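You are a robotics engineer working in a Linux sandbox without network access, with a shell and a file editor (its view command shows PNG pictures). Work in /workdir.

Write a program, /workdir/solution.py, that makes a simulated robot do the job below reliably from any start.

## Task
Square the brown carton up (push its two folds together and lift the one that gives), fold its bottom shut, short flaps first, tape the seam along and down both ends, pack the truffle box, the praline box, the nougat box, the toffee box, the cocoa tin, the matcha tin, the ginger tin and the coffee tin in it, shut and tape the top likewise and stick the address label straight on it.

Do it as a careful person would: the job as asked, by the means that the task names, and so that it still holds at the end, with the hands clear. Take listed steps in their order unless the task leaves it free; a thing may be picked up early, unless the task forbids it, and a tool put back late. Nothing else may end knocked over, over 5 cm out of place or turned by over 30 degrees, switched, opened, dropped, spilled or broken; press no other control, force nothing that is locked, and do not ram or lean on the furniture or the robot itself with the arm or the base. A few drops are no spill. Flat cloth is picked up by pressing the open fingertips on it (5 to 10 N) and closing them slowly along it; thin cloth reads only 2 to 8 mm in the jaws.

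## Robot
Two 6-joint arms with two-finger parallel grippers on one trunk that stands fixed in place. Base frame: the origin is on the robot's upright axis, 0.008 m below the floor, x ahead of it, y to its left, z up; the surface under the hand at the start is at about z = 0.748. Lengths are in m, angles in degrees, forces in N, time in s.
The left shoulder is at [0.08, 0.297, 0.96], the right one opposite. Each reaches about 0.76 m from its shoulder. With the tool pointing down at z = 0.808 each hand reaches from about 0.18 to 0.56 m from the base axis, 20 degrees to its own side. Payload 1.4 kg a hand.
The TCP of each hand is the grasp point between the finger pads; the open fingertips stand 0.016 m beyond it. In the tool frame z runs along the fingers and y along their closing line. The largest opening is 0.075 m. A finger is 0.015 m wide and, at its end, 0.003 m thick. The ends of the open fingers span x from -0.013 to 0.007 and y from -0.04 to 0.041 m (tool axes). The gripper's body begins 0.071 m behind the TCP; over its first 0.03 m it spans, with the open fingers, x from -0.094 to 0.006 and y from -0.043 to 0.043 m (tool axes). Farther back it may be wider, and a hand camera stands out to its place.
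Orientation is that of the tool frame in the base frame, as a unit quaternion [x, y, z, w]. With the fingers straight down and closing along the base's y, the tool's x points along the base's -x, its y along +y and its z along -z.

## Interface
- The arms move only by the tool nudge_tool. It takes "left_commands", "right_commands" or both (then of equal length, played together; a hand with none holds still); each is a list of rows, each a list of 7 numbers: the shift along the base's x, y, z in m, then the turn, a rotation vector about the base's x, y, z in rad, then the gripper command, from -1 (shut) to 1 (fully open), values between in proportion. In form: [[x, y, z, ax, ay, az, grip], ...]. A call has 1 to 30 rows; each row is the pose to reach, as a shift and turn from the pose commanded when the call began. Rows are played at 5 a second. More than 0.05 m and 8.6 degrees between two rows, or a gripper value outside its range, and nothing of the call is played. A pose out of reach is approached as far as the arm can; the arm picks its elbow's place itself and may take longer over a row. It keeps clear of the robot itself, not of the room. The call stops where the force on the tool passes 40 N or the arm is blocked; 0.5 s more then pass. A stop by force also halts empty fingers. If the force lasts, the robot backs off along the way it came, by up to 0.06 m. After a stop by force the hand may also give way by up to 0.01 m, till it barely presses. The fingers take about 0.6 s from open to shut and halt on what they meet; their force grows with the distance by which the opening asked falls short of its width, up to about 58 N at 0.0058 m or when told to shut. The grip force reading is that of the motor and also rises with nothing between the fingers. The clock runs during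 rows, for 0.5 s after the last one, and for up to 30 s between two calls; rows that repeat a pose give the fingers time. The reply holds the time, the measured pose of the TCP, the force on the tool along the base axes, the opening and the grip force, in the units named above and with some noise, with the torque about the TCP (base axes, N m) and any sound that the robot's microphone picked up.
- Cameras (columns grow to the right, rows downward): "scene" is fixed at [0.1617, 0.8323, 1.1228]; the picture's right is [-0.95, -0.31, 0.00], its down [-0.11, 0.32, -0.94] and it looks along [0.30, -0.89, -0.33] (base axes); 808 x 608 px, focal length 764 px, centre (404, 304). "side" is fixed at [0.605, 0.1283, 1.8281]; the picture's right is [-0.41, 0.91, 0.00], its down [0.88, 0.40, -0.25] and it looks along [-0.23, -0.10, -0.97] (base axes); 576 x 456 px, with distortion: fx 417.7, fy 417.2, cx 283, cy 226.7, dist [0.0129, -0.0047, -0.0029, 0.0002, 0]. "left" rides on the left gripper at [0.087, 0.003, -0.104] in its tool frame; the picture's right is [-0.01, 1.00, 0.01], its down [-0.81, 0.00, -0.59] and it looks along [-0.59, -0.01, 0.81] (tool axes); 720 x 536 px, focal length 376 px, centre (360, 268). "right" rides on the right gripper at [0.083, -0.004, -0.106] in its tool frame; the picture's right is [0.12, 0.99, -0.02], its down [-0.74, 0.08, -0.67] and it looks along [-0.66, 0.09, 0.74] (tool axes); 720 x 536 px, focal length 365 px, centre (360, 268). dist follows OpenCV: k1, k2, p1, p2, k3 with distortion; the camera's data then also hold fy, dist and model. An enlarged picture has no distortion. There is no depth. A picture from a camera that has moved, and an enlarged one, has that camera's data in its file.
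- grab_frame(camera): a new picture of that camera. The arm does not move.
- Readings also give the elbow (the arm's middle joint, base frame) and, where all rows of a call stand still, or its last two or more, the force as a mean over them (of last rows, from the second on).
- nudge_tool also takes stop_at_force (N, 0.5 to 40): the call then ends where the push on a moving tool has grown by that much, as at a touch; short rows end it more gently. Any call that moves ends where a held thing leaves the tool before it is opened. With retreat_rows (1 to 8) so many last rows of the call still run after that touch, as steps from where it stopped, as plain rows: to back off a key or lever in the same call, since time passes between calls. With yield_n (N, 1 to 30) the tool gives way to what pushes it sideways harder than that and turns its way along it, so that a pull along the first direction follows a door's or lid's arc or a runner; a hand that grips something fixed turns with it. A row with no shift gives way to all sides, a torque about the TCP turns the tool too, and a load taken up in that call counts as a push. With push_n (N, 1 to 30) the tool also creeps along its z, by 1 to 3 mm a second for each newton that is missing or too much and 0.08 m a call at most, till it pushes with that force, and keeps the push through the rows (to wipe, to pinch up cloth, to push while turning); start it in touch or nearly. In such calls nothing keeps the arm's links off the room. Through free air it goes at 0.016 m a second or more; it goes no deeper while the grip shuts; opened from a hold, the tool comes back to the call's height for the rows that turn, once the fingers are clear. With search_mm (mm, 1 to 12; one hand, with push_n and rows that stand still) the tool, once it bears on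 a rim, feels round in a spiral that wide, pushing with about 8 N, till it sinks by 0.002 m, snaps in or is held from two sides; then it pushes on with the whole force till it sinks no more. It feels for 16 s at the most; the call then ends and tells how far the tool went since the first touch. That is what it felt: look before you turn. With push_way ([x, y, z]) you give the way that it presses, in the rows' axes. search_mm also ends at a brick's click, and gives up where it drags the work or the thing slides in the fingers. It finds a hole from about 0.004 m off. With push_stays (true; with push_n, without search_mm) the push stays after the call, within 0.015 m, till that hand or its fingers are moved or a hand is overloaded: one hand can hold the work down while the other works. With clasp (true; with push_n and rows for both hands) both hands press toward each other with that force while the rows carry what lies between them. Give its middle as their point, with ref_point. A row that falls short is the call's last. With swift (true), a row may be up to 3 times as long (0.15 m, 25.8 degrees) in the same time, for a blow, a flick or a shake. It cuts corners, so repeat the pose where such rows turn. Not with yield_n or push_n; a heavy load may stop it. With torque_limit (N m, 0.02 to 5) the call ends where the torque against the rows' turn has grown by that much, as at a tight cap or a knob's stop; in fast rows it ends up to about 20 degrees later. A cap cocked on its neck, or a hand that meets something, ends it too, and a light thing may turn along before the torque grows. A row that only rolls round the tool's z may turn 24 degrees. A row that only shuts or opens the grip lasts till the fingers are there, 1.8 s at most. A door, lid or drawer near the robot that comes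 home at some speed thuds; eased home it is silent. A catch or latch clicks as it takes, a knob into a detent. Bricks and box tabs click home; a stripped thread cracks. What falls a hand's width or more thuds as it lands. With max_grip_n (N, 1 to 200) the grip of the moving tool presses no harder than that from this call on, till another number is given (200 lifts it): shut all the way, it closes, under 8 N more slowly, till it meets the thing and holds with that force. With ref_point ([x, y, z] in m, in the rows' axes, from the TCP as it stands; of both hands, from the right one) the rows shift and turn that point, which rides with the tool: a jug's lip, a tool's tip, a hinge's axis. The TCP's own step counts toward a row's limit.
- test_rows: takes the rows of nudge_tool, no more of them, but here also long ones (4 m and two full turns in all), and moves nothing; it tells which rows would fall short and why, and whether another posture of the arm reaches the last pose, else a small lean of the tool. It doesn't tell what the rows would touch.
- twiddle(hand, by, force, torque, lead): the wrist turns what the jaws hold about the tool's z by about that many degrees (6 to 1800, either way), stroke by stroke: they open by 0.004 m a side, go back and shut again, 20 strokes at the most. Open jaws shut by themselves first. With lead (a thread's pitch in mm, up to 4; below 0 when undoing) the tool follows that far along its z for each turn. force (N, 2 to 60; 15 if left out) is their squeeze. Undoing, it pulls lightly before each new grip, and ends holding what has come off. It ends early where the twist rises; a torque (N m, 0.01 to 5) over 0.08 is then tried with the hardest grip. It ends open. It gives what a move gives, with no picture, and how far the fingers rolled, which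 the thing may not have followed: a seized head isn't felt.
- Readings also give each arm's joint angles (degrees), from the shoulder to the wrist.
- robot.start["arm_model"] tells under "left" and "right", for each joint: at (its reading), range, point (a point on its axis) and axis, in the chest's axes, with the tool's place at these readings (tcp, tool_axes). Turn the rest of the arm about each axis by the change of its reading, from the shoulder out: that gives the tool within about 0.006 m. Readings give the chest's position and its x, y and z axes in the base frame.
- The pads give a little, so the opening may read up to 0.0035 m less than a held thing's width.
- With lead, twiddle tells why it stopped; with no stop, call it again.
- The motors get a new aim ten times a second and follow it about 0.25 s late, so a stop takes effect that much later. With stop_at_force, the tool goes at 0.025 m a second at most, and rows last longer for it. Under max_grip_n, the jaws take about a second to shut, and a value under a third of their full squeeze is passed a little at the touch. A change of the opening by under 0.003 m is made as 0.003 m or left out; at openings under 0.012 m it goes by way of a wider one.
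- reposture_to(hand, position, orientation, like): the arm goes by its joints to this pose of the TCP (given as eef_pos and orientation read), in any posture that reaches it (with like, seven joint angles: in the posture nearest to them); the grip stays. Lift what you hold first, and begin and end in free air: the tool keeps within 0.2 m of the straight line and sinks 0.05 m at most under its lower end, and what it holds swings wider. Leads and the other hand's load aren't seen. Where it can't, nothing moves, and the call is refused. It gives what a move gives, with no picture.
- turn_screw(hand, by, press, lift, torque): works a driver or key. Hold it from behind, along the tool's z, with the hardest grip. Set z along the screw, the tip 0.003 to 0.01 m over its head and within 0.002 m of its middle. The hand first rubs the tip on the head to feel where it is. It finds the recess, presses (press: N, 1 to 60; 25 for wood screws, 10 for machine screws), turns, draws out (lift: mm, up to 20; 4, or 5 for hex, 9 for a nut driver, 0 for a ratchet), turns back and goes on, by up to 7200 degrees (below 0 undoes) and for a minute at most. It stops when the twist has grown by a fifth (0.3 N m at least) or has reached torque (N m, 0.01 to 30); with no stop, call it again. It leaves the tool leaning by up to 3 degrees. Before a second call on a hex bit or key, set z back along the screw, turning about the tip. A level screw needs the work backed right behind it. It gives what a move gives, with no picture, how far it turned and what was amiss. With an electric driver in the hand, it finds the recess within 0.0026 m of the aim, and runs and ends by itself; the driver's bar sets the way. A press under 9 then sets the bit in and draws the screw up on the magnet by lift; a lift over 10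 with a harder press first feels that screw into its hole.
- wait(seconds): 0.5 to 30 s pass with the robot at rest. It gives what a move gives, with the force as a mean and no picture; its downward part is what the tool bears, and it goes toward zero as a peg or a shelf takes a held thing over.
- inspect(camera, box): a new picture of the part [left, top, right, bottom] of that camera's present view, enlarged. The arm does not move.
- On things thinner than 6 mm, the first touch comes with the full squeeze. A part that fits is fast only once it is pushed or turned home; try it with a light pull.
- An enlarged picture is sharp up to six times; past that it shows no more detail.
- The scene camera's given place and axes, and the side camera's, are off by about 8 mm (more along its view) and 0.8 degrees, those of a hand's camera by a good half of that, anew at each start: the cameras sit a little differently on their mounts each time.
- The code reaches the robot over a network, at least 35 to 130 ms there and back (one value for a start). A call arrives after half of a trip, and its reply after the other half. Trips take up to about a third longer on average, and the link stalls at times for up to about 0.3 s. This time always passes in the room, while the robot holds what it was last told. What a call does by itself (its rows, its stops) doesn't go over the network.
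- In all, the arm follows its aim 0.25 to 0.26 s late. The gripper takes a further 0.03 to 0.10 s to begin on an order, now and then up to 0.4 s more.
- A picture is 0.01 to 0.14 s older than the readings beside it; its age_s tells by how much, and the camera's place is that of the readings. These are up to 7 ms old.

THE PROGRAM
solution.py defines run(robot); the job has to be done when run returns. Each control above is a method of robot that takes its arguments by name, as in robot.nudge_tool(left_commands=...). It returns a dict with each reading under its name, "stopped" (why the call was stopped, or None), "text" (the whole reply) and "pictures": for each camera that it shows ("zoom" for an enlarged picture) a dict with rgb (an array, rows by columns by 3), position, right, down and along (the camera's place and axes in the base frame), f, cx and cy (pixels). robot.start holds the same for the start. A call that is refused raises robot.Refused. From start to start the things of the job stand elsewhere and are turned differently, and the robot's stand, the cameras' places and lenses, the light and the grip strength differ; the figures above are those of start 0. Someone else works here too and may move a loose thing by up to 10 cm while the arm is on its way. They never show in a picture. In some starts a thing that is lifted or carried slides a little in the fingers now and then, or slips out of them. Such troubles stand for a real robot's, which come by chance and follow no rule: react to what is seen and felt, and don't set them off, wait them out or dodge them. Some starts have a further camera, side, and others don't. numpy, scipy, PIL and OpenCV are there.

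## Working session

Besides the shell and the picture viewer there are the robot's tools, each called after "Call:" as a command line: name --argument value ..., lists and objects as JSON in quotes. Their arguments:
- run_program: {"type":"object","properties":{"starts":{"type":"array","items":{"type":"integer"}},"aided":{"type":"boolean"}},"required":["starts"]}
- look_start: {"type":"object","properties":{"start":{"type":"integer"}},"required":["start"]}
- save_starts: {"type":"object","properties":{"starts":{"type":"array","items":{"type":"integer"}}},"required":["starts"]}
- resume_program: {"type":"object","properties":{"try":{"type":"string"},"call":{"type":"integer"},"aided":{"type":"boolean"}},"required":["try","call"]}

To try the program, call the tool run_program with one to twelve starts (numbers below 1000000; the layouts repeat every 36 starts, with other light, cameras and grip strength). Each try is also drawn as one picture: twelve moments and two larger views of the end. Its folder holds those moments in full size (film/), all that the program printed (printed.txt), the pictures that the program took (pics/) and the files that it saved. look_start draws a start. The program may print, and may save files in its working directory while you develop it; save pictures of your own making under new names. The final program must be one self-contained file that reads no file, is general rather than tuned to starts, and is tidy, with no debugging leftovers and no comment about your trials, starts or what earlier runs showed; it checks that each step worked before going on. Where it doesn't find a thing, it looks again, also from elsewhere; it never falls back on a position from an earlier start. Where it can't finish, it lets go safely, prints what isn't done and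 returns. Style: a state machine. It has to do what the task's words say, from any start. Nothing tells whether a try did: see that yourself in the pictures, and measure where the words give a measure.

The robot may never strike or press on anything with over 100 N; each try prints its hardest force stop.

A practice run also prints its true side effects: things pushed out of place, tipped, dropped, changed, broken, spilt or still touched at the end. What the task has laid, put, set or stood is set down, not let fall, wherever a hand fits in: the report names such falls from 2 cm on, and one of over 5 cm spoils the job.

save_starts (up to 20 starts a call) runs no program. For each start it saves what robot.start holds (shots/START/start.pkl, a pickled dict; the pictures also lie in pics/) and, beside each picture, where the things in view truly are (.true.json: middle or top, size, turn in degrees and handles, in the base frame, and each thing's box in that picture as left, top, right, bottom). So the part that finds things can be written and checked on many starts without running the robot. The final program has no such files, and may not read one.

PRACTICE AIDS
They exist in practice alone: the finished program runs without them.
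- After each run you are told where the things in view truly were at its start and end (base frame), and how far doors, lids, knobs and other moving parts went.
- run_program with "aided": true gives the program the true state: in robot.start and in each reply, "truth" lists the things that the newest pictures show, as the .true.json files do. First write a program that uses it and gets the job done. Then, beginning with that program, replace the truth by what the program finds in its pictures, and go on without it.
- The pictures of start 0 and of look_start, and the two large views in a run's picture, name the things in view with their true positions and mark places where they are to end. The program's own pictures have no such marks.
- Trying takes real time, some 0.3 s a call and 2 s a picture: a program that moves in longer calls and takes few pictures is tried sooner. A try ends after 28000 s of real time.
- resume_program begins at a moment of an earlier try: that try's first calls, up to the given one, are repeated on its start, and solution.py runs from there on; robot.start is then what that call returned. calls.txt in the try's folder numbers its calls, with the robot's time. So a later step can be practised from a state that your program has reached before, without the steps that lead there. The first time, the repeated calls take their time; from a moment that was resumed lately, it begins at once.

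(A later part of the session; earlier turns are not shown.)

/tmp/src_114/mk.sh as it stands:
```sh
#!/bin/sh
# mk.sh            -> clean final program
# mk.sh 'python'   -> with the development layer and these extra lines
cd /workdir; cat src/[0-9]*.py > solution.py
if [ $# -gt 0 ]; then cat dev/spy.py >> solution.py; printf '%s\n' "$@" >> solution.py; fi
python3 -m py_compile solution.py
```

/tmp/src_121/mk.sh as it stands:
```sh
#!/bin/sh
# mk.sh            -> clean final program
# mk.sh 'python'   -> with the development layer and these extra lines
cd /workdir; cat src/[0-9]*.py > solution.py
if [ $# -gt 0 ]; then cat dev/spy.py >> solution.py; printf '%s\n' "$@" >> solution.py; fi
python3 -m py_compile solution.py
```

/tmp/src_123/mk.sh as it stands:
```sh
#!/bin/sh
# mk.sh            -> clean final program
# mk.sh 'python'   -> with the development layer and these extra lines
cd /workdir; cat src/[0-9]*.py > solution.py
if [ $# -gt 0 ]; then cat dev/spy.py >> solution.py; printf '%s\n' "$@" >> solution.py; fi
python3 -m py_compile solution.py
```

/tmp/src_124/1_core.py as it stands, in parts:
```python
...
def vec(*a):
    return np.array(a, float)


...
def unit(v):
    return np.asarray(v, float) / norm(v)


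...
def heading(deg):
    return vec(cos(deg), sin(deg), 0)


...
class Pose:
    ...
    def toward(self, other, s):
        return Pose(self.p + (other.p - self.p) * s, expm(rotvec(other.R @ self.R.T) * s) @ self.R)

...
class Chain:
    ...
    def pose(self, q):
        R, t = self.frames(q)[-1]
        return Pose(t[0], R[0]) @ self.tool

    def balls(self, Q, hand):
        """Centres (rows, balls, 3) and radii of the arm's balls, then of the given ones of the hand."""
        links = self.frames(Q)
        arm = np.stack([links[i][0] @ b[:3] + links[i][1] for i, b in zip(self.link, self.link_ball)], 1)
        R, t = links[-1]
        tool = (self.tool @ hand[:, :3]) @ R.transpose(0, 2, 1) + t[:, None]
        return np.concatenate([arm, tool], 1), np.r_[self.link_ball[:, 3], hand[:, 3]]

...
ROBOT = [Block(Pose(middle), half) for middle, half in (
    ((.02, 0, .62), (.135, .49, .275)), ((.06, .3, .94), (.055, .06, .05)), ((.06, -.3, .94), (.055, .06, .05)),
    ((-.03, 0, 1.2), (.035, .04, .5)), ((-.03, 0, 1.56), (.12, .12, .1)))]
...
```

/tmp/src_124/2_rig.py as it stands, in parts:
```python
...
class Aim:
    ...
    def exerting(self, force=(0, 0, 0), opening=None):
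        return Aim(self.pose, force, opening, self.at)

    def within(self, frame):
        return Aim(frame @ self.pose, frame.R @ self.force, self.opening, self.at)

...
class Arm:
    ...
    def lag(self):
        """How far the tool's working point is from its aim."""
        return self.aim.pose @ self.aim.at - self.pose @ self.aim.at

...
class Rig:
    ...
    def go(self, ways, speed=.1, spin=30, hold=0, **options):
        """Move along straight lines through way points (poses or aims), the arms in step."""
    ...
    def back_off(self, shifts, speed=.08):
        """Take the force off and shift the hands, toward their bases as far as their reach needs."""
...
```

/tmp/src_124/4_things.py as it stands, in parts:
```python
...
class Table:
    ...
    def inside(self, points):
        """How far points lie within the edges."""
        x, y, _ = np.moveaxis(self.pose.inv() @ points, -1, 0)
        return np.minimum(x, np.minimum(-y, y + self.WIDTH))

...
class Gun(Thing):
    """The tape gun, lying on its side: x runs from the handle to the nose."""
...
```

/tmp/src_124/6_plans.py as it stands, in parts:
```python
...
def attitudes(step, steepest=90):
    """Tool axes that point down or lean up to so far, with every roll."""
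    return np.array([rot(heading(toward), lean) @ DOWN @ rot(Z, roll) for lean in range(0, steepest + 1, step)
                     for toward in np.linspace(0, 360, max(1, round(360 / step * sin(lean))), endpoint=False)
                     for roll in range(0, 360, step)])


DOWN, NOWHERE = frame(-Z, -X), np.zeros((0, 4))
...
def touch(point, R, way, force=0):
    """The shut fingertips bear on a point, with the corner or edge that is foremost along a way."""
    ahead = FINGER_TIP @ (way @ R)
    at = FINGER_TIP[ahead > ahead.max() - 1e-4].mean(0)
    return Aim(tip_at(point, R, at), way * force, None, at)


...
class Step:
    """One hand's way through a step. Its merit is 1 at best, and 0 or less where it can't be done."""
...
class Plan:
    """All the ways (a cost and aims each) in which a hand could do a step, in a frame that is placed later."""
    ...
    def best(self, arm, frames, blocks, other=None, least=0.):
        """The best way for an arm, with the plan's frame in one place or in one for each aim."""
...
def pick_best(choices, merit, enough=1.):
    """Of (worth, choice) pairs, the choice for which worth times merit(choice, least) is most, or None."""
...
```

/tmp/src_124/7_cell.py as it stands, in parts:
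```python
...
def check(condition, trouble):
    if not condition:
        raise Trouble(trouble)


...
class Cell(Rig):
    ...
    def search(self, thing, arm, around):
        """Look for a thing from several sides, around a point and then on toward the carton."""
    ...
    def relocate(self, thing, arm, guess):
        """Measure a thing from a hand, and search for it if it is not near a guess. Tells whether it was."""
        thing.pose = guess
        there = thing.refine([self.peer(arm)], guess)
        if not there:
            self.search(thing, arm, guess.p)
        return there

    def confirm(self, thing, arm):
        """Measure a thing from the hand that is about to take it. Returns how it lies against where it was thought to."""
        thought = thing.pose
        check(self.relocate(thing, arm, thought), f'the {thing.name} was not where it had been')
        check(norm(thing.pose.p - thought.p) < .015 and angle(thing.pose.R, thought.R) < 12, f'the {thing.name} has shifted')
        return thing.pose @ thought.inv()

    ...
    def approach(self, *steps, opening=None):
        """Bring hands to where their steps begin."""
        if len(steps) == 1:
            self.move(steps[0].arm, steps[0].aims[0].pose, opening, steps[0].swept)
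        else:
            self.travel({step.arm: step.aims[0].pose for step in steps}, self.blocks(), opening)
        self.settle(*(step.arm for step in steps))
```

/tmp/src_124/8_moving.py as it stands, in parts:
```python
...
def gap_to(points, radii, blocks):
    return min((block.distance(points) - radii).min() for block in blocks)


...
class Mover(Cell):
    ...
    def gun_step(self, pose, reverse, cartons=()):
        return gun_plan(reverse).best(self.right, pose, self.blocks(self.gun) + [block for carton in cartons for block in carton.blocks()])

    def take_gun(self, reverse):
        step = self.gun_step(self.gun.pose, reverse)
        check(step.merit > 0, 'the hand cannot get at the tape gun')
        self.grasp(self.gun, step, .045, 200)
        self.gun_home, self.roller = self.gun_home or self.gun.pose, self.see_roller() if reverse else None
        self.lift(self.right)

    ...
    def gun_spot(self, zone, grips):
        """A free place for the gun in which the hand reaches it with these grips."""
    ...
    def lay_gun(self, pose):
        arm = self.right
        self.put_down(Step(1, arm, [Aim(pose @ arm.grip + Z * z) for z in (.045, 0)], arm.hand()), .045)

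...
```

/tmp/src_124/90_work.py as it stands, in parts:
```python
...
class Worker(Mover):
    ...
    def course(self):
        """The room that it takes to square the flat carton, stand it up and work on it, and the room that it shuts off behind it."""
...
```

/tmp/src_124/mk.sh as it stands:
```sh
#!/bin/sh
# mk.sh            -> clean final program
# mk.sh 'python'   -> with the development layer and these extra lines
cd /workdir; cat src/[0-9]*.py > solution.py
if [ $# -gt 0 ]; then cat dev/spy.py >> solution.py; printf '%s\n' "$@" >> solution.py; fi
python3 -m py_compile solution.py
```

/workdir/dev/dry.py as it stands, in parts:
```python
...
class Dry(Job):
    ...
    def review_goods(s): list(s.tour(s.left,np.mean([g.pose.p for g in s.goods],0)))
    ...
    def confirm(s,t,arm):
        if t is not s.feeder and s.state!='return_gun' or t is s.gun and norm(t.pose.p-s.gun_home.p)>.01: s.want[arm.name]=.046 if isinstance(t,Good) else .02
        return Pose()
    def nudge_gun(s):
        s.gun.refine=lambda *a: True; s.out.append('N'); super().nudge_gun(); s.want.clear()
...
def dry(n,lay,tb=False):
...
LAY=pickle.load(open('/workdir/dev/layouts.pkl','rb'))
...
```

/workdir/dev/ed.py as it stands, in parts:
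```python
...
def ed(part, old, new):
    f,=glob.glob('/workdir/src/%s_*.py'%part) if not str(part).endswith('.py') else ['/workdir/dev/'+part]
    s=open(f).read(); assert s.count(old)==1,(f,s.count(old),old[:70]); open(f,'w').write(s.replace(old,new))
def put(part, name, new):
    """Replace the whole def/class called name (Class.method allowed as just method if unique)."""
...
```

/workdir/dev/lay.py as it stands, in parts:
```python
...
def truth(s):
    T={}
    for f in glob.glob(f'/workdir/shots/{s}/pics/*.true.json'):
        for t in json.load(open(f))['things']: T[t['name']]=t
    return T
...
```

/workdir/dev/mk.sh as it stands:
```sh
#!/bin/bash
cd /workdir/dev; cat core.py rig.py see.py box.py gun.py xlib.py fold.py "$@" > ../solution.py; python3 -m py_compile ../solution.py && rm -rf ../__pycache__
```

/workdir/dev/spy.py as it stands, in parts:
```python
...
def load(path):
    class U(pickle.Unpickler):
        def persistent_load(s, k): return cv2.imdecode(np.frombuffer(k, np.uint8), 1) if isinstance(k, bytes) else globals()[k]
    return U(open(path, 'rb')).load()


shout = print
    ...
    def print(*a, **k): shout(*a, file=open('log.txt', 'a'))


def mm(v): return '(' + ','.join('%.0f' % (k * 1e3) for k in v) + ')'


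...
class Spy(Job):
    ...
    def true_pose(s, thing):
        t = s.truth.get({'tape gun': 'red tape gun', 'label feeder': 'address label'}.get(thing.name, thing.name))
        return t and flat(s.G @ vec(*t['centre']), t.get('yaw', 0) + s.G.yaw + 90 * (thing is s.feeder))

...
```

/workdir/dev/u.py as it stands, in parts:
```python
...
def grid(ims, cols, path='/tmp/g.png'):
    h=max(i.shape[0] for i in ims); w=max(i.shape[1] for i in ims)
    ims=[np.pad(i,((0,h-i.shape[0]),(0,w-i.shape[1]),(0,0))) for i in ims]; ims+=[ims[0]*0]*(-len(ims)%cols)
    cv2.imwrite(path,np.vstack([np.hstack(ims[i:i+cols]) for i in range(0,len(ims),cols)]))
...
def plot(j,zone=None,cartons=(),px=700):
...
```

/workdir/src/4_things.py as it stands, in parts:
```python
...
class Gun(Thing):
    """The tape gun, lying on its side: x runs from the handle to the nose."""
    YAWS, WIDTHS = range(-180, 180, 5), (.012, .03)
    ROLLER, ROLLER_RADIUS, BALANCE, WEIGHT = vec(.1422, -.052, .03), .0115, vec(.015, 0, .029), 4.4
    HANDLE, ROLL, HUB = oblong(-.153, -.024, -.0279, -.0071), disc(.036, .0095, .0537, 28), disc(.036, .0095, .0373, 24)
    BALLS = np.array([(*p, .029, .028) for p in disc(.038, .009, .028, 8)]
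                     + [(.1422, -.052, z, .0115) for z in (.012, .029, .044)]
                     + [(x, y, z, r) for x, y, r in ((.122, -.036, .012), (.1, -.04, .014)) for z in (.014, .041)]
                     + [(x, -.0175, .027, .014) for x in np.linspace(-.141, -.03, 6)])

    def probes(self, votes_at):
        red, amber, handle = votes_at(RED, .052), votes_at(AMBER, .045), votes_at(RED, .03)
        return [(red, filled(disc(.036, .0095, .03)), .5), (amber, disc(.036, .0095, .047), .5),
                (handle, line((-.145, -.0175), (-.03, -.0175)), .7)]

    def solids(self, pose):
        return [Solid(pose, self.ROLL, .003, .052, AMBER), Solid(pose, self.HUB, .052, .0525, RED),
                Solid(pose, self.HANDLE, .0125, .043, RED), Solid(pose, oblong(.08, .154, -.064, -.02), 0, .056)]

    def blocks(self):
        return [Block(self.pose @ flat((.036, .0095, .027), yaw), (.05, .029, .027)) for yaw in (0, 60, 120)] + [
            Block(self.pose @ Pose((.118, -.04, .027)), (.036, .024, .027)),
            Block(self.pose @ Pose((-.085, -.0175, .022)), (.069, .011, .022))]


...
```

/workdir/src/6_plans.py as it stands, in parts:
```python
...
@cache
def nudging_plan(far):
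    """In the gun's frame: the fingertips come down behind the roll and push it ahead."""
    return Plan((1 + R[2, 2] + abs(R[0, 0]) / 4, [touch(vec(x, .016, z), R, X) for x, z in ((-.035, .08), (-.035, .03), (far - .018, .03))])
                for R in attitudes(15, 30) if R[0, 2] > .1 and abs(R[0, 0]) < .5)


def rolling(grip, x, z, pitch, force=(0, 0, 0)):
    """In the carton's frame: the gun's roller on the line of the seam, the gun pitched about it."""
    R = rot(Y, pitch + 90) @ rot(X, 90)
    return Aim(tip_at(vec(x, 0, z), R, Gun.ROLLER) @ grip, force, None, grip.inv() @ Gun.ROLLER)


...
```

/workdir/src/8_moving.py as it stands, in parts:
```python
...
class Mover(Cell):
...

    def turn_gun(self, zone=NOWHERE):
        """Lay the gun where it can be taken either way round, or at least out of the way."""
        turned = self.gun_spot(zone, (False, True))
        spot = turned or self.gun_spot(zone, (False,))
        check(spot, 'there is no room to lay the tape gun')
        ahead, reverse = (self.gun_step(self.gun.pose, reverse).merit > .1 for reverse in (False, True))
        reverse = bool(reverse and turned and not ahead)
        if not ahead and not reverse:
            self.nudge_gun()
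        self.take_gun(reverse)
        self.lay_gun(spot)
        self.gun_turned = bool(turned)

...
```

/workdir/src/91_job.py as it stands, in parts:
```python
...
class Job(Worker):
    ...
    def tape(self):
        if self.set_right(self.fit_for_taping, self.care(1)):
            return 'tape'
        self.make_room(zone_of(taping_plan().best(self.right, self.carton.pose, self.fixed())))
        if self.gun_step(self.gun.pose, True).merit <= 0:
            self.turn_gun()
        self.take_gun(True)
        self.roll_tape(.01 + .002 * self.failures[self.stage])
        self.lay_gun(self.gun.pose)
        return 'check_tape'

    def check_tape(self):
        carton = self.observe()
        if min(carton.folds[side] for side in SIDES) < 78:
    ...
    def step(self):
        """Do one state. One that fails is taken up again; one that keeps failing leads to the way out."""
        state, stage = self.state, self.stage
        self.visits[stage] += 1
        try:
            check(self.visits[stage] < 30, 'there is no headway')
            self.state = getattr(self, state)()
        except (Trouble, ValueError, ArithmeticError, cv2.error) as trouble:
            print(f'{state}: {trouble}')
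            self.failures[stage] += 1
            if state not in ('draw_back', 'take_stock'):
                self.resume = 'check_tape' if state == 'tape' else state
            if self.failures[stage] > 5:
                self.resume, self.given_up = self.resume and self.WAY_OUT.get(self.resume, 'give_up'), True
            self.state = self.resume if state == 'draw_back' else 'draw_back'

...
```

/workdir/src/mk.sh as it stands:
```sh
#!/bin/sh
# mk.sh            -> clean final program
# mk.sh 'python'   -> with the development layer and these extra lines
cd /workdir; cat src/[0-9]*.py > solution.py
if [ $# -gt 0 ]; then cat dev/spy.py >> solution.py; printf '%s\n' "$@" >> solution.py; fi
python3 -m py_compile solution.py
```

```bash
cd /workdir; diff -r src /tmp/src_124 && echo same; cat /tmp/dry_before.txt | cut -c1-170; pgrep -fa dry.py | head
```

```text
same
1 ok cpu 29 sim 1663 g g g g D GUN1(.37,-.67,28) g prepare:.1/8s C(.45,-.15,-46) g S(.43,-.16,-76) turn_over:.4/5s C(.43,.05,-120) set_up:.3 pack:.3 C(.48,-.13,-44)
3 ok cpu 42 sim 1598 g g GUN1(.53,-.54,36) C(.43,-.13,-46) g S(.43,-.13,-76) turn_over:.4/5s C(.36,.04,-116) pack:.3 C(.48,-.13,-44) S(.40,-.04,-29)/21s
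5 ok cpu 26 sim 1658 g g g GUN1(.56,-.51,36) S(.46,.02,-80) C(.41,.01,-80) C(.43,-.13,-46) stand:.5 g g S(.43,-.13,-76) turn_over:.4/6s C(.42,.05,-120) set_up:.3 pack:.3 
7 ok cpu 27 sim 1675 g g g g GUN1(.34,-.71,20) S(.46,-.04,-94) C(.41,-.04,-94) C(.43,-.13,-46) stand:.5 g S(.43,-.13,-76) turn_over:.4/7s C(.42,.05,-120) set_up:.3 pack:.
9 ok cpu 31 sim 1667 g g g N D GUN1(.32,-.70,20) C(.42,-.13,-46) S(.40,-.13,-76) turn_over:.4/7s C(.40,.02,-120) set_up:.5 g pack:.3/3s C(.48,-.13,-44) S(.40,.02,-89) lab
11 ok cpu 24 sim 1651 g g g g g GUN1(.48,-.46,44) prepare:.4/6s square:.4 C(.45,-.15,-46) g gather:.3 S(.43,-.16,-76) turn_over:.4/5s C(.43,.05,-120) set_up:.3 pack:.3 C(
13 ok cpu 26 sim 1661 g g g GUN1(.43,-.65,20) prepare:.5/8s C(.48,-.13,-43) g g g D g gather:.0 S(.43,-.13,-76) turn_over:.4/4s C(.46,.05,-120) pack:.3 C(.48,-.13,-44)
15 ok cpu 32 sim 1686 g g g D g D g D g D g g GUN1(.44,-.65,20) prepare:.0/13s square:.4 C(.48,-.12,-43) g S(.49,-.13,-76) turn_over:.4/5s C(.46,.05,-120) pack:.3 C(.48,-
17 ok cpu 28 sim 1734 g g g g GUN1(.42,-.53,36) square:.3 S(.55,.17,-93) C(.50,.17,-93) C(.42,-.13,-46) stand:.4 g g S(.40,-.13,-76) turn_over:.4/5s C(.42,.05,-120) set_u
19 ok cpu 26 sim 1598 g g GUN1(.42,-.55,52) C(.43,-.13,-46) stand:.5 g S(.43,-.13,-76) turn_over:.4/7s C(.42,.05,-120) set_up:.3 pack:.3 C(.48,-.13,-44) S(.52,-.07,-44)
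21 ok cpu 36 sim 1663 g g GUN1(.51,-.54,36) C(.43,-.13,-46) g g g gather:.4 S(.43,-.13,-76) turn_over:.4/5s C(.42,.05,-120) set_up:.3 pack:.3 C(.48,-.13,-44) S(.40,-.04,-
24 ok cpu 24 sim 1728 g g GUN1(.25,-.67,-4) g g prepare:.3/5s C(.43,-.13,-46) stand:.5 g g S(.43,-.13,-76) turn_over:.4/5s C(.40,.04,-96) C(.42,.05,-120) g pack:.3 C(.48,
26 ok cpu 26 sim 1700 g g GUN1(.43,-.61,28) prepare:.3/4s S(.43,-.01,-85) C(.38,-.01,-85) C(.43,-.13,-46) stand:.5 g g S(.43,-.13,-76) turn_over:.4/6s C(.42,.05,-120) set
28 ok cpu 24 sim 1583 g g GUN1(.44,-.64,28) C(.42,-.13,-46) g S(.40,-.13,-76) turn_over:.4/6s C(.42,.05,-120) set_up:.4 pack:.3 C(.48,-.13,-44)
30 ok cpu 29 sim 1679 g g g g GUN1(.46,-.64,28) prepare:.5/5s S(.46,-.04,-101) C(.41,-.03,-101) C(.43,-.13,-46) stand:.5 g S(.43,-.13,-76) turn_over:.4/6s C(.42,.05,-120)
32 ok cpu 41 sim 1631 g g GUN1(.38,-.64,28) S(.43,-.07,-99) C(.38,-.06,-99) C(.42,-.13,-46) stand:.5 S(.40,-.13,-76) turn_over:.4/10s C(.42,.05,-120) set_up:.4 pack:.3/5s
34 ok cpu 28 sim 1716 g g g g GUN1(.30,-.35,-76) S(.46,.02,-78) C(.41,.01,-78) C(.43,-.13,-46) stand:.5 g g g S(.43,-.13,-76) turn_over:.4/6s C(.42,.05,-120) set_up:.3 pa
0 ok cpu 44 sim 1616 g g N D GUN1(.55,-.55,-92)/20s S(.43,-.01,-89) C(.38,-.01,-89) C(.43,-.13,-46) stand:.5 g S(.43,-.13,-76) turn_over:.4/6s C(.42,.05,-120) set_up:.3 p
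2 ok cpu 34 sim 1845 g g g g GUN1(.29,-.58,20) g D g D g prepare:.0/8s square:.3 S(.52,.05,-83) C(.47,.04,-83) C(.45,-.15,-46) stand:.4 g g g g g gather:.4 S(.43,-.16,-76
4 ok cpu 30 sim 1698 g g g g g GUN1(.25,-.60,4) S(.43,.08,-69) C(.38,.06,-69) C(.43,-.13,-46) stand:.4 g S(.43,-.13,-76) turn_over:.4/7s C(.42,.05,-120) set_up:.3 pack:.3
6 ok cpu 22 sim 1621 g g GUN1(.47,-.62,28) C(.43,-.13,-46) g g S(.43,-.13,-76) turn_over:.4/6s C(.42,.05,-120) set_up:.3 pack:.3 C(.48,-.13,-44)
8 ok cpu 28 sim 1673 g g g GUN1(.49,-.61,28) S(.46,-.01,-88) C(.41,-.01,-88) C(.43,-.13,-46) stand:.5 S(.43,-.13,-76) turn_over:.4/6s C(.42,.05,-120) set_up:.3 pack:.3 C(
10 ok cpu 28 sim 1774 g g g g g GUN1(.44,-.65,20) prepare:.5/7s S(.46,.05,-85) S(.49,.02,-85) C(.44,.02,-85) C(.43,-.13,-46) stand:.5 g g S(.43,-.13,-76) turn_over:.4/5s 
12 ok cpu 25 sim 1639 g g GUN1(.47,-.62,20) S(.46,-.01,-83) C(.41,-.02,-83) C(.43,-.13,-46) stand:.5 S(.43,-.13,-76) turn_over:.4/6s C(.42,.05,-120) set_up:.3 pack:.3 C(.
14 ok cpu 29 sim 1702 g g g g g GUN1(.50,-.59,-108) g S(.46,-.04,-95) C(.41,-.04,-95) C(.43,-.13,-46) stand:.5 g S(.43,-.13,-76) turn_over:.4/6s C(.36,.04,-116) pack:.3 C
16 ok cpu 23 sim 1702 g g GUN1(.44,-.59,28) square:.3 C(.43,-.13,-46) g g S(.43,-.13,-76) turn_over:.4/5s C(.40,.04,-96) C(.42,.05,-120) pack:.3 C(.48,-.13,-44) S(.46,-.0
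18 ok cpu 24 sim 1653 g GUN1(.27,-.60,4) C(.43,-.13,-46) g g S(.43,-.13,-76) turn_over:.4/6s C(.42,.05,-120) set_up:.3 pack:.3 C(.48,-.13,-44) S(.49,-.13,-44)
20 ok cpu 25 sim 1709 g g GUN1(.31,-.56,20) S(.46,-.04,-93) C(.41,-.04,-93) C(.43,-.13,-46) stand:.5 g g g S(.43,-.13,-76) turn_over:.4/5s C(.42,.05,-120) set_up:.3 pack:
22 ok cpu 24 sim 1607 g g GUN1(.56,-.53,-92) g C(.43,-.13,-46) g g g S(.43,-.13,-76) turn_over:.4/6s C(.42,.05,-120) set_up:.3 pack:.3 C(.48,-.13,-44)
25 ok cpu 25 sim 1722 g g D g D GUN1(.35,-.59,28) g g prepare:.1/6s S(.46,.05,-85) S(.49,.02,-85) C(.44,.02,-85) C(.45,-.15,-46) stand:.5 g g S(.43,-.16,-76) turn_over:.4
27 ok cpu 22 sim 1617 g GUN1(.48,-.59,36) C(.43,-.13,-46) g g g S(.43,-.13,-76) turn_over:.4/6s C(.42,.05,-120) set_up:.3 pack:.3 C(.48,-.13,-44) S(.43,-.10,-44)
29 ok cpu 26 sim 1733 g GUN1(.43,-.59,28) C(.48,-.12,-43) stand:.4 g g D g g D g D g g D g D g gather:.0 S(.49,-.13,-76) turn_over:.4/4s C(.46,.05,-120) pack:.3 C(.48,-.1
31 ok cpu 25 sim 1675 g g D GUN1(.38,-.69,12) g prepare:.1/5s C(.42,-.13,-46) g g D g gather:.1 S(.40,-.13,-76) turn_over:.4/6s C(.42,.05,-120) set_up:.4 g pack:.3 C(.46,
33 ok cpu 44 sim 1687 g g g g GUN1(.46,-.62,28)/10s S(.43,-.01,-86) C(.38,-.01,-86) C(.43,-.13,-46) stand:.5/4s S(.43,-.13,-76) turn_over:.4/9s C(.42,.05,-120) set_up:.3 
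35 ok cpu 24 sim 1678 g g D GUN1(.49,-.61,28) g prepare:.1/5s C(.43,-.13,-46) g g g D g gather:.1 S(.43,-.13,-76) turn_over:.4/5s C(.43,.05,-120) set_up:.3 pack:.3 C(.48,
```

```bash
cd /workdir && dev/q <<'E'
from ed import *
ed(6, '''def rolling(grip''', '''@cache
def towing_plan():
    """In the gun's frame: the shut fingertips come down on the hub, over the gun's balance, and press on it to take it along."""
    def way(R):
        aim = touch(vec(*Gun.BALANCE[:2], Gun.HEIGHT), R, -Z)
        return [aim + Z * .04, aim + Z * .01, aim] + [aim.exerting(-Z * 10)] * 3

    return Plan((1 + R[2, 2] + max(abs(R[2, 0]) - .4, 0), way(R)) for R in attitudes(15, 60))


def rolling(grip''')
ed(4, "YAWS, WIDTHS = range(-180, 180, 5), (.012, .03)", "YAWS, WIDTHS, HEIGHT = range(-180, 180, 5), (.012, .03), .0525")
E
cat > /tmp/hook.py <<'E'
def HOOK(job):
    arm, gun = job.right, job.gun
    def tp():
        p = job.true_pose(gun); t = job.truth['red tape gun']; return mm(p.p[:2]) + ' y%.0f t%.0f' % (p.yaw, t.get('tilt', 0))
    shout('gun', mm(gun.pose.p), gun.pose.yaw, 'feeder', mm(job.feeder.pose.p))
    blocks = job.blocks(gun)
    def free(shift): return min(gap_to(b[:, :3], b[:, 3], blocks[1:] + ROBOT) for b in (gun.balls(gun.pose + shift * k) for k in (.5, 1)))
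    for press, pull, lean in ((7, 0, 0), (10, 0, 0), (10, 5, 0), (14, 7, 0), (10, 5, 45), (10, 5, 45)):
        plan = Plan(((abs(math.degrees(math.acos(min(-R[2, 2], 1))) - lean) / 10, (lambda aim: [aim + Z * .04, aim + Z * .01, aim] + [aim.exerting(-Z * press)] * 3)(touch(vec(*Gun.BALANCE[:2], Gun.HEIGHT), R, -Z))) for R in attitudes(15, 60)))
        opts = []
        for a in range(0, 360, 30):
            shift = heading(a) * .05
            st = plan.best(arm, [gun.pose + shift * k for k in (0, 0, 0, 0, .5, 1)], blocks)
            opts.append((min(st.merit, free(shift) / .03, job.table.inside(gun.pose.p + shift) / .1), a, st, shift))
        m, a, st, shift = max(opts, key=lambda k: k[0])
        job.approach(st, opening=0)
        slip = job.confirm(gun, arm); before = tp()
        aims = [aim.within(slip) for aim in st.aims]
        job.go({arm: aims[1:4]}, speed=.04, hold=1)
        l0 = mm(arm.lag())
        job.go({arm: [aim.exerting(aim.force + unit(shift) * pull) for aim in aims[3:]]}, speed=.04, hold=1)
        l1 = mm(arm.lag())
        job.back_off({arm: Z * .06})
        job.relocate(gun, arm, gun.pose + shift)
        shout(press, pull, lean, 'm%.2f' % m, 'R', np.round(st.aims[0].pose.R[2], 2), 'shift', mm(shift), before, '->', tp(), 'lag', l0, l1)
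    job.state = None
E
src/mk.sh "RESUME='123_start405'" "$(cat /tmp/hook.py)"
```

```text
(no output)
```

Call:
resume_program --try "123_start405" --call 44 --aided true

```text
start 405: the program ran to its end; ended at 135 s after 45 calls; force stops 0; side effects: none; picture: runs/130_start405/film.png
truly, at the start (base frame, m): brown carton middle [0.42, -0.068, 0.752], turned -89.0 degrees; truffle box middle [0.556, 0.215, 0.768], turned -83.0 degrees; brown carton inside top [0.375, -0.069, 0.833], turned -89.0 degrees; praline box middle [0.283, 0.191, 0.768], turned -64.0 degrees; nougat box middle [0.386, 0.247, 0.768], turned -11.0 degrees; toffee box middle [0.472, 0.273, 0.768], turned -108.0 degrees; cocoa tin middle [0.586, 0.105, 0.768], turned -71.0 degrees; matcha tin middle [0.595, -0.035, 0.768], turned 12.0 degrees; ginger tin middle [0.509, 0.153, 0.768], turned -55.0 degrees; coffee tin middle [0.303, 0.121, 0.768], turned 131.0 degrees; address label middle [0.215, -0.587, 0.825], turned -122.0 degrees; red tape gun middle [0.327, -0.419, 0.779], turned -21.0 degrees; label feeder middle [0.243, -0.604, 0.787], turned -122.0 degrees; brown carton right bottom flap middle [0.337, -0.265, 0.754], turned to -0.0 degrees (shut 90.0, open 0.0); brown carton back bottom flap middle [0.333, -0.23, 0.761], turned to 0.0 degrees (shut 90.0, open 0.0); brown carton right wall middle [0.425, -0.264, 0.754], turned to 2.0 degrees (shut 90.0, open 0.0)
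truly, at the end (base frame, m): brown carton middle [0.42, -0.068, 0.752], turned -89.0 degrees; truffle box middle [0.556, 0.215, 0.768], turned -83.0 degrees; brown carton inside top [0.375, -0.069, 0.833], turned -89.0 degrees; praline box middle [0.283, 0.191, 0.768], turned -64.0 degrees; nougat box middle [0.386, 0.247, 0.768], turned -11.0 degrees; toffee box middle [0.472, 0.273, 0.768], turned -108.0 degrees; cocoa tin middle [0.586, 0.105, 0.768], turned -71.0 degrees; matcha tin middle [0.595, -0.035, 0.768], turned 12.0 degrees; ginger tin middle [0.509, 0.153, 0.768], turned -55.0 degrees; coffee tin middle [0.303, 0.121, 0.768], turned 131.0 degrees; address label middle [0.215, -0.587, 0.825], turned -122.0 degrees; red tape gun middle [0.652, -0.445, 0.779], turned -22.0 degrees; brown carton back top flap middle [0.515, -0.226, 0.761], turned to 0.0 degrees (shut 90.0, open 0.0); brown carton back wall middle [0.424, -0.228, 0.761], turned to 178.0 degrees (shut 90.0, open 0.0); carton leaflet middle [0.77, -0.127, 0.882], turned -90.0 degrees; brown carton back bottom flap middle [0.333, -0.23, 0.761], turned to 0.0 degrees (shut 90.0, open 0.0)
truly, parts that move: brown carton right bottom flap turns from 90 (shut) to 0 (open) degrees: -0 at the start, -0 to -0 on the way, -0 at the end; brown carton back bottom flap turns from 90 (shut) to 0 (open) degrees: 0 at the start, 0 to 0 on the way, 0 at the end; brown carton right wall turns from 90 (shut) to 0 (open) degrees: 2 at the start, 2 to 2 on the way, 2 at the end; brown carton front bottom flap turns from 90 (shut) to 0 (open) degrees: 0 at the start, 0 to 0 on the way, 0 at the end; brown carton left bottom flap turns from 90 (shut) to 0 (open) degrees: 0 at the start, 0 to 0 on the way, 0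 at the end; brown carton back wall turns from 90 (shut) to 0 (open) degrees: 178 at the start, 178 to 178 on the way, 178 at the end; brown carton left wall turns from 90 (shut) to 0 (open) degrees: 2 at the start, 2 to 2 on the way, 2 at the end; brown carton left top flap turns from 90 (shut) to 0 (open) degrees: 0 at the start, 0 to 0 on the way, 0 at the end
resumed 123_start405 44
gun (322,-414,752) -20.355874565129362 feeder (210,-583,751)
7 0 0 m1.00 R [ 0.  0. -1.] shift (43,-25,0) (322,-415) y-20 t0 -> (346,-429) y-20 t0 lag (-1,-1,2) (20,-12,2)
10 0 0 m1.00 R [ 0.  0. -1.] shift (50,0,0) (346,-429) y-20 t0 -> (376,-427) y-20 t0 lag (-0,1,3) (29,-2,3)
10 5 0 m1.00 R [ 0.  0. -1.] shift (50,0,0) (376,-427) y-20 t0 -> (447,-431) y-20 t0 lag (1,1,4) (-22,5,3)
14 7 0 m1.00 R [ 0.  0. -1.] shift (50,0,0) (447,-431) y-20 t0 -> (527,-436) y-21 t0 lag (1,3,5) (-34,5,4)
10 5 45 m1.00 R [-0.69 -0.16 -0.71] shift (50,0,0) (527,-436) y-21 t0 -> (594,-435) y-21 t0 lag (1,-2,3) (-17,-4,2)
10 5 45 m1.00 R [-0.25 -0.66 -0.71] shift (50,0,0) (594,-435) y-21 t0 -> (647,-435) y-21 t0 lag (6,-3,5) (1,-4,4)
done 0 {} 89
```

```bash
cd /workdir && dev/q <<'E'
from ed import *
put(6,'nudging_plan','')
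ed(6,"[aim.exerting(-Z * 10)] * 3","[aim.exerting(-Z * 7)] * 3")
put(8,'nudge_gun','''
    def towing(self, start, shift, least=0.):
        """The step that draws the gun over the table, if it has a free way."""
        blocks, frames = self.blocks(self.gun), [start + shift * share for share in (0, 0, 0, 0, .5, 1)]
        gaps = [gap_to(balls[:, :3], balls[:, 3], blocks[1:] + ROBOT) for balls in (self.gun.balls(start + shift * i / 5) for i in range(6))]
        free = min(gaps[1:]) > min(gaps[0] - .002, .008) and self.table.inside(frames[-1] @ Gun.BALANCE) > .03
        return towing_plan().best(self.right, frames, blocks, None, least) if free else Step()

    def tow_gun(self, shift):
        arm, gun = self.right, self.gun
        step = self.towing(gun.pose, shift)
        check(step.merit > 0, 'the hand cannot draw the tape gun along')
        self.approach(step, opening=0)
        slip = self.confirm(gun, arm)
        self.gun_home, aims = self.gun_home or gun.pose, [aim.within(slip) for aim in step.aims]
        self.go({arm: aims[1:4]}, speed=.04, hold=1)
        self.go({arm: [aim.exerting(aim.force + unit(shift) * 2.5) for aim in aims[3:]]}, speed=.04, hold=1)
        guess = gun.pose + (shift - arm.lag() * (1, 1, 0))
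        self.back_off({arm: Z * .06})
        self.relocate(gun, arm, guess)

    def free_gun(self):
        """Draw the gun to the nearest place where the hand gets at its handle."""
        start = self.gun.pose

        def merit(goal, least):
            value = max(min(self.gun_step(start.toward(goal, share), reverse).merit for share in (.8, 1)) for reverse in (False, True))
            return min(value, self.towing(start, goal.p - start.p, least).merit) if value > least else value

        goal = pick_best([(1 - far * 4, start + heading(way) * far) for far in (.02, .03, .04, .06, .08, .11, .15) for way in range(0, 360, 20)], merit, .5)
        check(goal, 'the hand cannot get at the tape gun')
        self.tow_gun(goal.p - start.p)
''')
put(8,'turn_gun','''
    def turn_gun(self, zone=NOWHERE):
        """Lay the gun where it can be taken either way round, or at least out of the way."""
        turned = self.gun_spot(zone, (False, True))
        spot, grips = turned or self.gun_spot(zone, (False,)), (False, True)[:1 + bool(turned)]
        check(spot, 'there is no room to lay the tape gun')
        if all(self.gun_step(self.gun.pose, reverse).merit <= .1 for reverse in grips):
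            self.free_gun(grips)
        self.take_gun(max(grips, key=lambda reverse: min(self.gun_step(self.gun.pose, reverse).merit, .1)))
        self.lay_gun(spot)
        self.gun_turned = bool(turned)
''')
ed(8,"def free_gun(self):","def free_gun(self, grips):")
ed(8,"for share in (.8, 1)) for reverse in (False, True))","for share in (.8, 1)) for reverse in grips)")
ed(8,"where the hand gets at its handle.","where the hand gets at its handle with one of these grips.")
ed(91,'''            self.lay_gun(self.gun.pose)
        self.review_goods()''','''            self.lay_gun(self.gun.pose)
        elif self.gun.upset and self.gun.pose and not self.right.held:
            self.search(self.gun, self.right, self.gun.pose.p)
            self.gun.upset = False
        self.review_goods()''')
ed(91,"except (Trouble, ValueError, ArithmeticError, cv2.error) as trouble:","except Exception as trouble:")
put('dry.py','nudge_gun','''
    def tow_gun(s,shift):
        s.out.append('TOW'+mm(shift[:2])); super().tow_gun(shift); s.want.clear()
''')
E
src/mk.sh; dev/dr.sh 0 9; ls shots/23/pics
```

```text
9 ok cpu 36 sim 1665 g g g TOW(80,0) D GUN1(.32,-.70,20) C(.42,-.13,-46) S(.40,-.13,-76) turn_over:.4/7s C(.40,.02,-120) set_up:.5 g pack:.3/3s C(.48,-.13,-44) S(.40,.02,-89) label:.4/5s
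0 ok cpu 47 sim 1615 g g TOW(20,0) D GUN1(.55,-.55,-92)/21s S(.43,-.01,-89) C(.38,-.01,-89) C(.43,-.13,-46) stand:.5/3s g S(.43,-.13,-76) turn_over:.4/7s C(.42,.05,-120) set_up:.3 pack:.3/3s C(.43,-.18,-53)
000_left.json
000_left.png
000_left.true.json
000_right.json
000_right.png
000_right.true.json
000_scene.json
000_scene.png
000_scene.true.json
000_side.json
000_side.png
000_side.true.json
```

```bash
cd /workdir && ls runs | grep -E "start(23|59|95|131|167|203|239|275|311|347|383|419)$"; dev/q <<'E'
from u import *
fs=sorted(glob.glob('/workdir/shots/23/pics/*.png'))
grid([cv2.resize(cv2.imread(f),(640,480)) for f in fs],2)
for f in glob.glob('/workdir/shots/23/pics/*scene.true.json'):
    for t in json.load(open(f)): print(t['name'],t.get('centre'),t.get('yaw'))
E
```

```text
114_start23
118_start23
122_start23Traceback (most recent call last):
  File "/tmp/last_q.py", line 5, in <module>
    for t in json.load(open(f)): print(t['name'],t.get('centre'),t.get('yaw'))
                                       ~^^^^^^^^
TypeError: string indices must be integers, not 'str'
```

View /tmp/g.png

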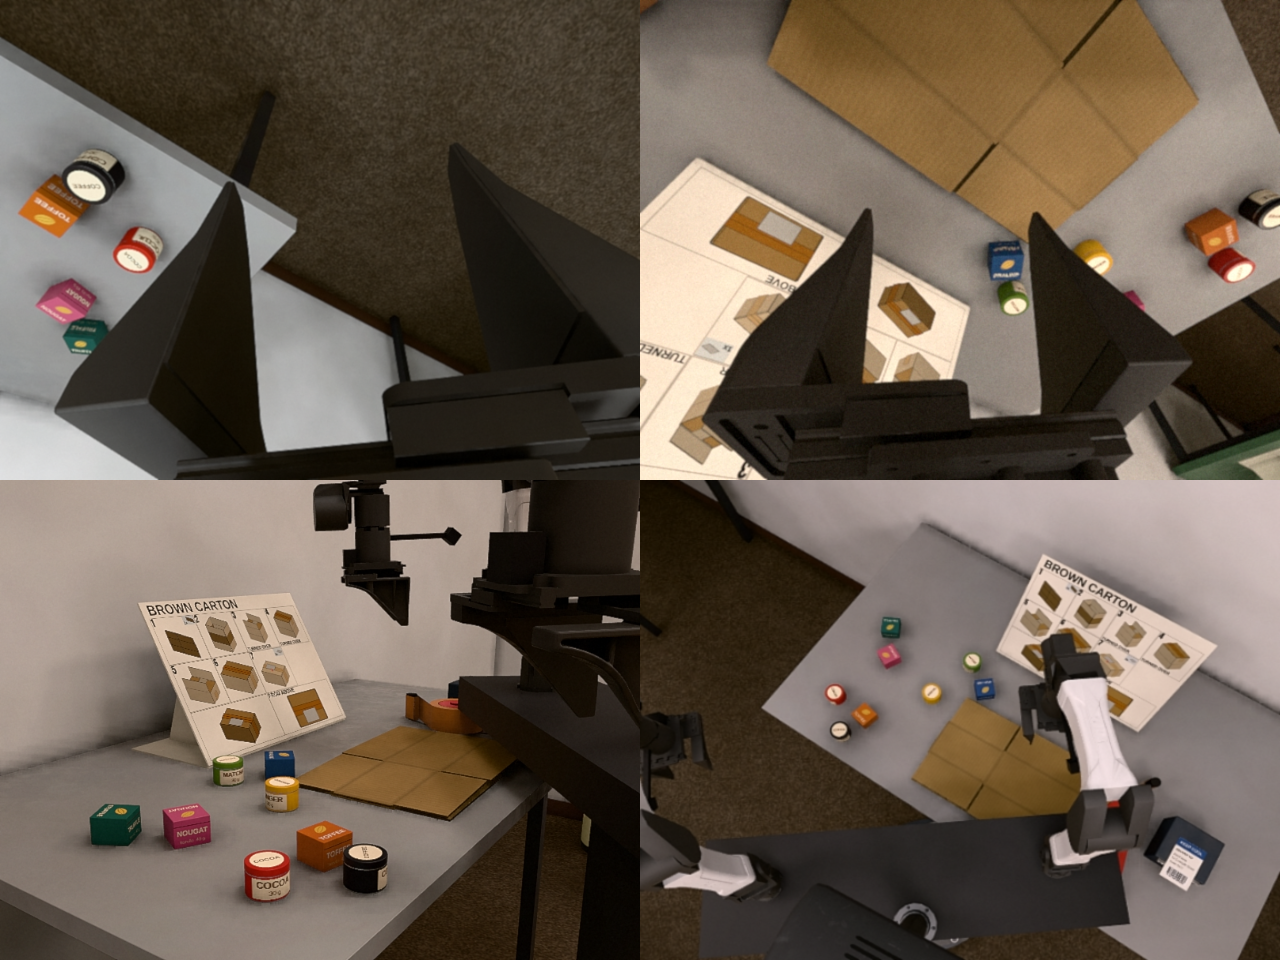

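```bash
cd /workdir && sed -n 1,130p src/90_work.py; sed -n '/^def plot/,/^def /p' dev/u.py
```

```text
# ---------------------------------------------------------------- working on the carton

FLOOR = BOARD - WALL
COLUMNS = (-.03, .027)
PLACES = [(Box, x, y, FLOOR) for x in COLUMNS for y in (.02, -.02)] + [(Tin, x, 0, FLOOR) for x in COLUMNS] + [
    (Tin, 0, y, FLOOR + Good.HEIGHT) for y in (.039, -.039)]
PROUD = .023
PACKING_RANGE, SHUTTING_RANGE = ((.42, .05), -120), (((.43, -.125), -46), ((.47, -.125), -44))


def tilts(place):
    """The tilts of the hand at which it fits between the short flaps, with a good at this place."""
    return (9, 11) if place[1] < 0 else (5, 7) if place[1] else (-8, -4)


class Worker(Mover):
    """Squares, folds, tapes, tips, packs and labels."""

    # where the work is done

    def either(self, plan, carton, least=0.):
        return finest(plan.best(arm, carton.pose, self.surroundings(), None, least) for arm in self.arms)

    def holding(self, carton, grip=gun_grip(True)):
        """The left hand's steps while the gun goes along: it holds the flaps shut, then the carton steady."""
        steps = []
        for plan, part, wider in ((shutting_plan(), TAPING[:4], 0), (dab_plan(*STEADY), TAPING[3:], .028)):
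            hand = np.vstack([hand_balls(Arm.FULL) + (0, 0, 0, wider), self.gun.balls(grip.inv())])
            gun = Step(1, self.right, [rolling(grip, *k).within(carton.pose) for k in part], hand)
            steps.append(plan.best(self.left, carton.pose, self.fixed(), gun.swept))
        return steps

    def fit_for_taping(self, carton, least=0.):
        merit = self.room_for(carton)
        if merit > least:
            merit = min(merit, taping_plan().best(self.right, carton.pose, self.fixed(), None, least).merit)
        return min(merit, *(step.merit for step in self.holding(carton))) if merit > least else merit

    def fit_for_shutting(self, carton, least=0.):
        """How well the hands can fold what is left to fold of a carton that stands like this, and tape it."""
        merit, folds = self.fit_for_taping(carton, least), carton.folds
        for plan in [edge_plan(side) for side in folds if folds[side] < 36] + [squeeze_plan(side) for side in ENDS if folds[side] < 80]:
            if merit > least:
                merit = min(merit, self.either(plan, carton, least).merit)
        return merit

    def packing(self, carton, place, tilt, least=0.):
        return packing_plan(tilt, *place[1:], place[0] is Box).best(self.left, carton.pose, self.surroundings(), None, least)

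    def fit_for_packing(self, carton, least=0.):
        merit = self.room_for(carton)
        for place in PLACES:
            if merit > least:
                merit = min(merit, finest(self.packing(carton, place, tilt, least / 2.5) for tilt in tilts(place)).merit * 2.5)
        return merit

    def work_place(self, carton, packing):
        """The best place for the carton to be shut in, or packed in. It is best amid the range that the arms allow."""
        fitness, (middle, usual), (far, turn) = (self.fit_for_packing, PACKING_RANGE, (2, 600)) if packing else (
            self.fit_for_shutting, SHUTTING_RANGE[carton.closed], (.25, 40))
        others, choices = np.vstack([self.gun.balls(self.gun.pose)[::4, :3]] + [good.pose.p for good in self.goods if not good.packed]), []
        for foot, change in product(self.grid((.28, .58), (-.22, .3), .015), np.linspace(-1, 1, 9) * (40 if packing else 12)):
            crowd = (Block(flat(foot, usual + change), (LONG / 2, SHORT / 2, 1)).distance(others) < .05).sum()
            choices.append((1 - .05 * crowd - norm(foot[:2] - middle) / far - abs(change) / turn, (foot, usual + change)))
        place = pick_best(choices, lambda place, least: fitness(carton.placed(*place), least), .6)
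        check(place, 'there is no place to work on the carton')
        return carton.placed(*place)

    # squaring

    def squaring(self, carton):
        """Both hands' steps, and the carton as it will lie after them."""
        fold = carton.pose @ (vec(-LONG / 2, 0, -WALL / 2) - heading(carton.corner) * SHORT / 2)
        base, start = flat((*fold[:2], self.table.z), carton.pose.yaw), 2 if carton.collapsed else round(carton.corner)
        options = [[squaring_plan(arm.side, off, start).best(arm, base, self.table.blocks(.011) + self.fixed()[1:]) for arm in self.arms]
                   for off in (0, -.02, .02, -.035, .035)]
        return (max(options, key=lambda steps: round(min(step.merit for step in steps) * 4 + .4)),
                carton.changed(None, 75).placed(base @ (X * .18), base.yaw, True))

    def fit_for_squaring(self, carton, least=0.):
        return min(step.merit for step in self.squaring(carton)[0])

    def squaring_place(self, care=1.):
        """Where the flat carton is squared: where it lies, unless the hands hardly reach it there."""
        carton = self.carton
        if not carton.collapsed or self.fit_for_squaring(carton) > .22 * care:
            return carton
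        return self.sliding_goal(carton, self.fit_for_squaring, 1, carton.placed(carton.foot, -85, True))

    def course(self):
        """The room that it takes to square the flat carton, stand it up and work on it, and the room that it shuts off behind it."""
        place = self.squaring_place()
        steps, carton = self.squaring(place)
        parts = steps + [carton.changed(carton.pose + X * far) for far in (0, .2)]
        if place is not self.carton:
            parts += self.sliding(self.carton, place) + [between(self.carton, place, share) for share in (.5, 1)]
        while carton.lying:
            carton, steps, stages = self.next_rest(carton, self.places[0])
            parts += steps + stages
            check(len(parts) < 25, 'there is no way to stand the carton up')
        for a, b in zip([carton] + self.places, self.places):
            parts += [between(a.facing(b.pose.yaw), b, share) for share in (.25, .5, .75, 1)]
        return np.vstack([zone_of(*parts, wider=.012), [(*self.feeder.pose @ (-X * far), .03) for far in (.05, .09, .13)]])

    def open_up(self, harder):
        """Push the two folds together, lift the right one, and bend the walls over so that they stay up."""
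        carton, (left, right) = self.carton, self.arms
        steps, opened = self.squaring(carton)
        check(min(step.merit for step in steps) > 0, 'the hands do not reach the folds')
        self.make_room(zone_of(*steps))
        self.approach(*steps, opening=0)
        self.confirm_carton()
        ways = {step.arm: step.aims for step in steps}
        if carton.collapsed:
            self.go({arm: (way[1] + Z * (self.table.z - (way[1].pose @ way[1].at)[2] - .004)).exerting(-Z * 4)
                     for arm, way in ways.items()}, speed=.03, hold=2)
            ways = {arm: [aim + Z * ((arm.pose @ arm.aim.at)[2] - self.table.z) for aim in way] for arm, way in ways.items()}
        self.go({arm: way[1] for arm, way in ways.items()}, speed=.03, hold=1)
        self.settle(left, right, tolerance=.001)
        along = carton.pose.R[:, 0]
        self.go({arm: way[2].exerting() + along * arm.side * .006 for arm, way in ways.items()}, speed=.03, hold=1)
        for first, last, share in ((2, 3, .35), (2, 4, harder), (4, 7, 1)):
            self.go({arm: [aim.exerting(aim.force * share) for aim in way[first:last]] for arm, way in ways.items()}, speed=.035, hold=1)
            if abs((left.lag() - right.lag()) @ along) > .025:
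                self.go({arm: [aim.exerting() for aim in way[last - 1::-1]] for arm, way in ways.items()}, speed=.05)
                raise Trouble('the folds did not give')
        self.go({arm: way[7:] for arm, way in ways.items()}, speed=.045, hold=15)
        self.go({right: ways[right][:-len(BENDING) - 1:-1]}, speed=.04)
def plot(j,zone=None,cartons=(),px=700):
    im=np.full((int(1.15*px),int(1.7*px),3),60,np.uint8)
    def P(p): p=np.atleast_2d(p); return np.round(np.column_stack([(.8-p[:,1])*px,(.95-p[:,0])*px])).astype(np.int32)
    def blk(b,c,t=-1):
        h=cv2.convexHull(P(b.pose@(np.array(list(product((1,-1),repeat=3)))*b.half)))
        cv2.fillPoly(im,[h],c) if t<0 else cv2.polylines(im,[h],True,c,t)
    blk(j.table.blocks()[0],(170,170,170))
    if zone is not None:
        for b in zone[zone[:,2]-zone[:,3]<j.table.z+.08]: cv2.circle(im,tuple(P(b[:3])[0].tolist()),max(int(b[3]*px),1),(150,200,230),-1)
    for b in j.fixed()[1:]: blk(b,(120,80,40))
    for t in j.loose():
        for b in t.blocks(): blk(b,(0,0,220) if t is j.gun else (0,150,0))
    for i,c in enumerate([j.carton,*cartons]): cv2.polylines(im,[cv2.convexHull(P(c.points()))],True,(20,70,130) if not i else (200,0,200),2 if not i else 1)
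    for b in ROBOT[:4]: blk(b,(0,0,0),1)
    return im
```

```bash
cd /workdir && dev/q <<'E'
from dry import *
print(LAY[23])
j=dry(23,LAY[23])
zone=j.course()
print([mm(p.foot)+'%.0f'%p.pose.yaw for p in j.places])
plot(j,zone,j.places)
E
```

```text
{'table': (array([0.49 , 0.36 , 0.748]), -38.0), 'carton': array([   0.267,   -0.238,    0.748, -126.273]), 'card': (array([ 0.486, -0.413,  0.75 ]), -37.90249139246748), 'feeder': (array([ 0.033, -0.586,  0.748]), -38.0), 'truffle box': (array([0.697, 0.022, 0.748]), 68.13945203241757), 'praline box': (array([ 0.499, -0.205,  0.746]), 3.410666364877137), 'nougat box': (array([0.611, 0.031, 0.747]), 27.182013566843032), 'toffee box': (array([0.445, 0.097, 0.748]), 41.54983346566437), 'cocoa tin': (array([0.51 , 0.171, 0.747]), 2.1615381873145982), 'matcha tin': (array([ 0.577, -0.181,  0.747]), -0.5717154778107131), 'ginger tin': (array([ 0.495, -0.072,  0.747]), -2.330490022420605), 'coffee tin': (array([0.405, 0.158, 0.748]), -1.052000563798668), 'gun': (array([ 0.115, -0.47 ,  0.748]), -23.0)}
23 FAIL prepare: there is no room to put the matcha tin aside @['make_room', 'shift_good', 'shift_good', 'set_good_aside'] cpu 15 sim 131 survey:1.0 g g g g g g D g g
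['(430,-130,748)-46', '(415,35,748)-120', '(505,-85,748)-41']
```

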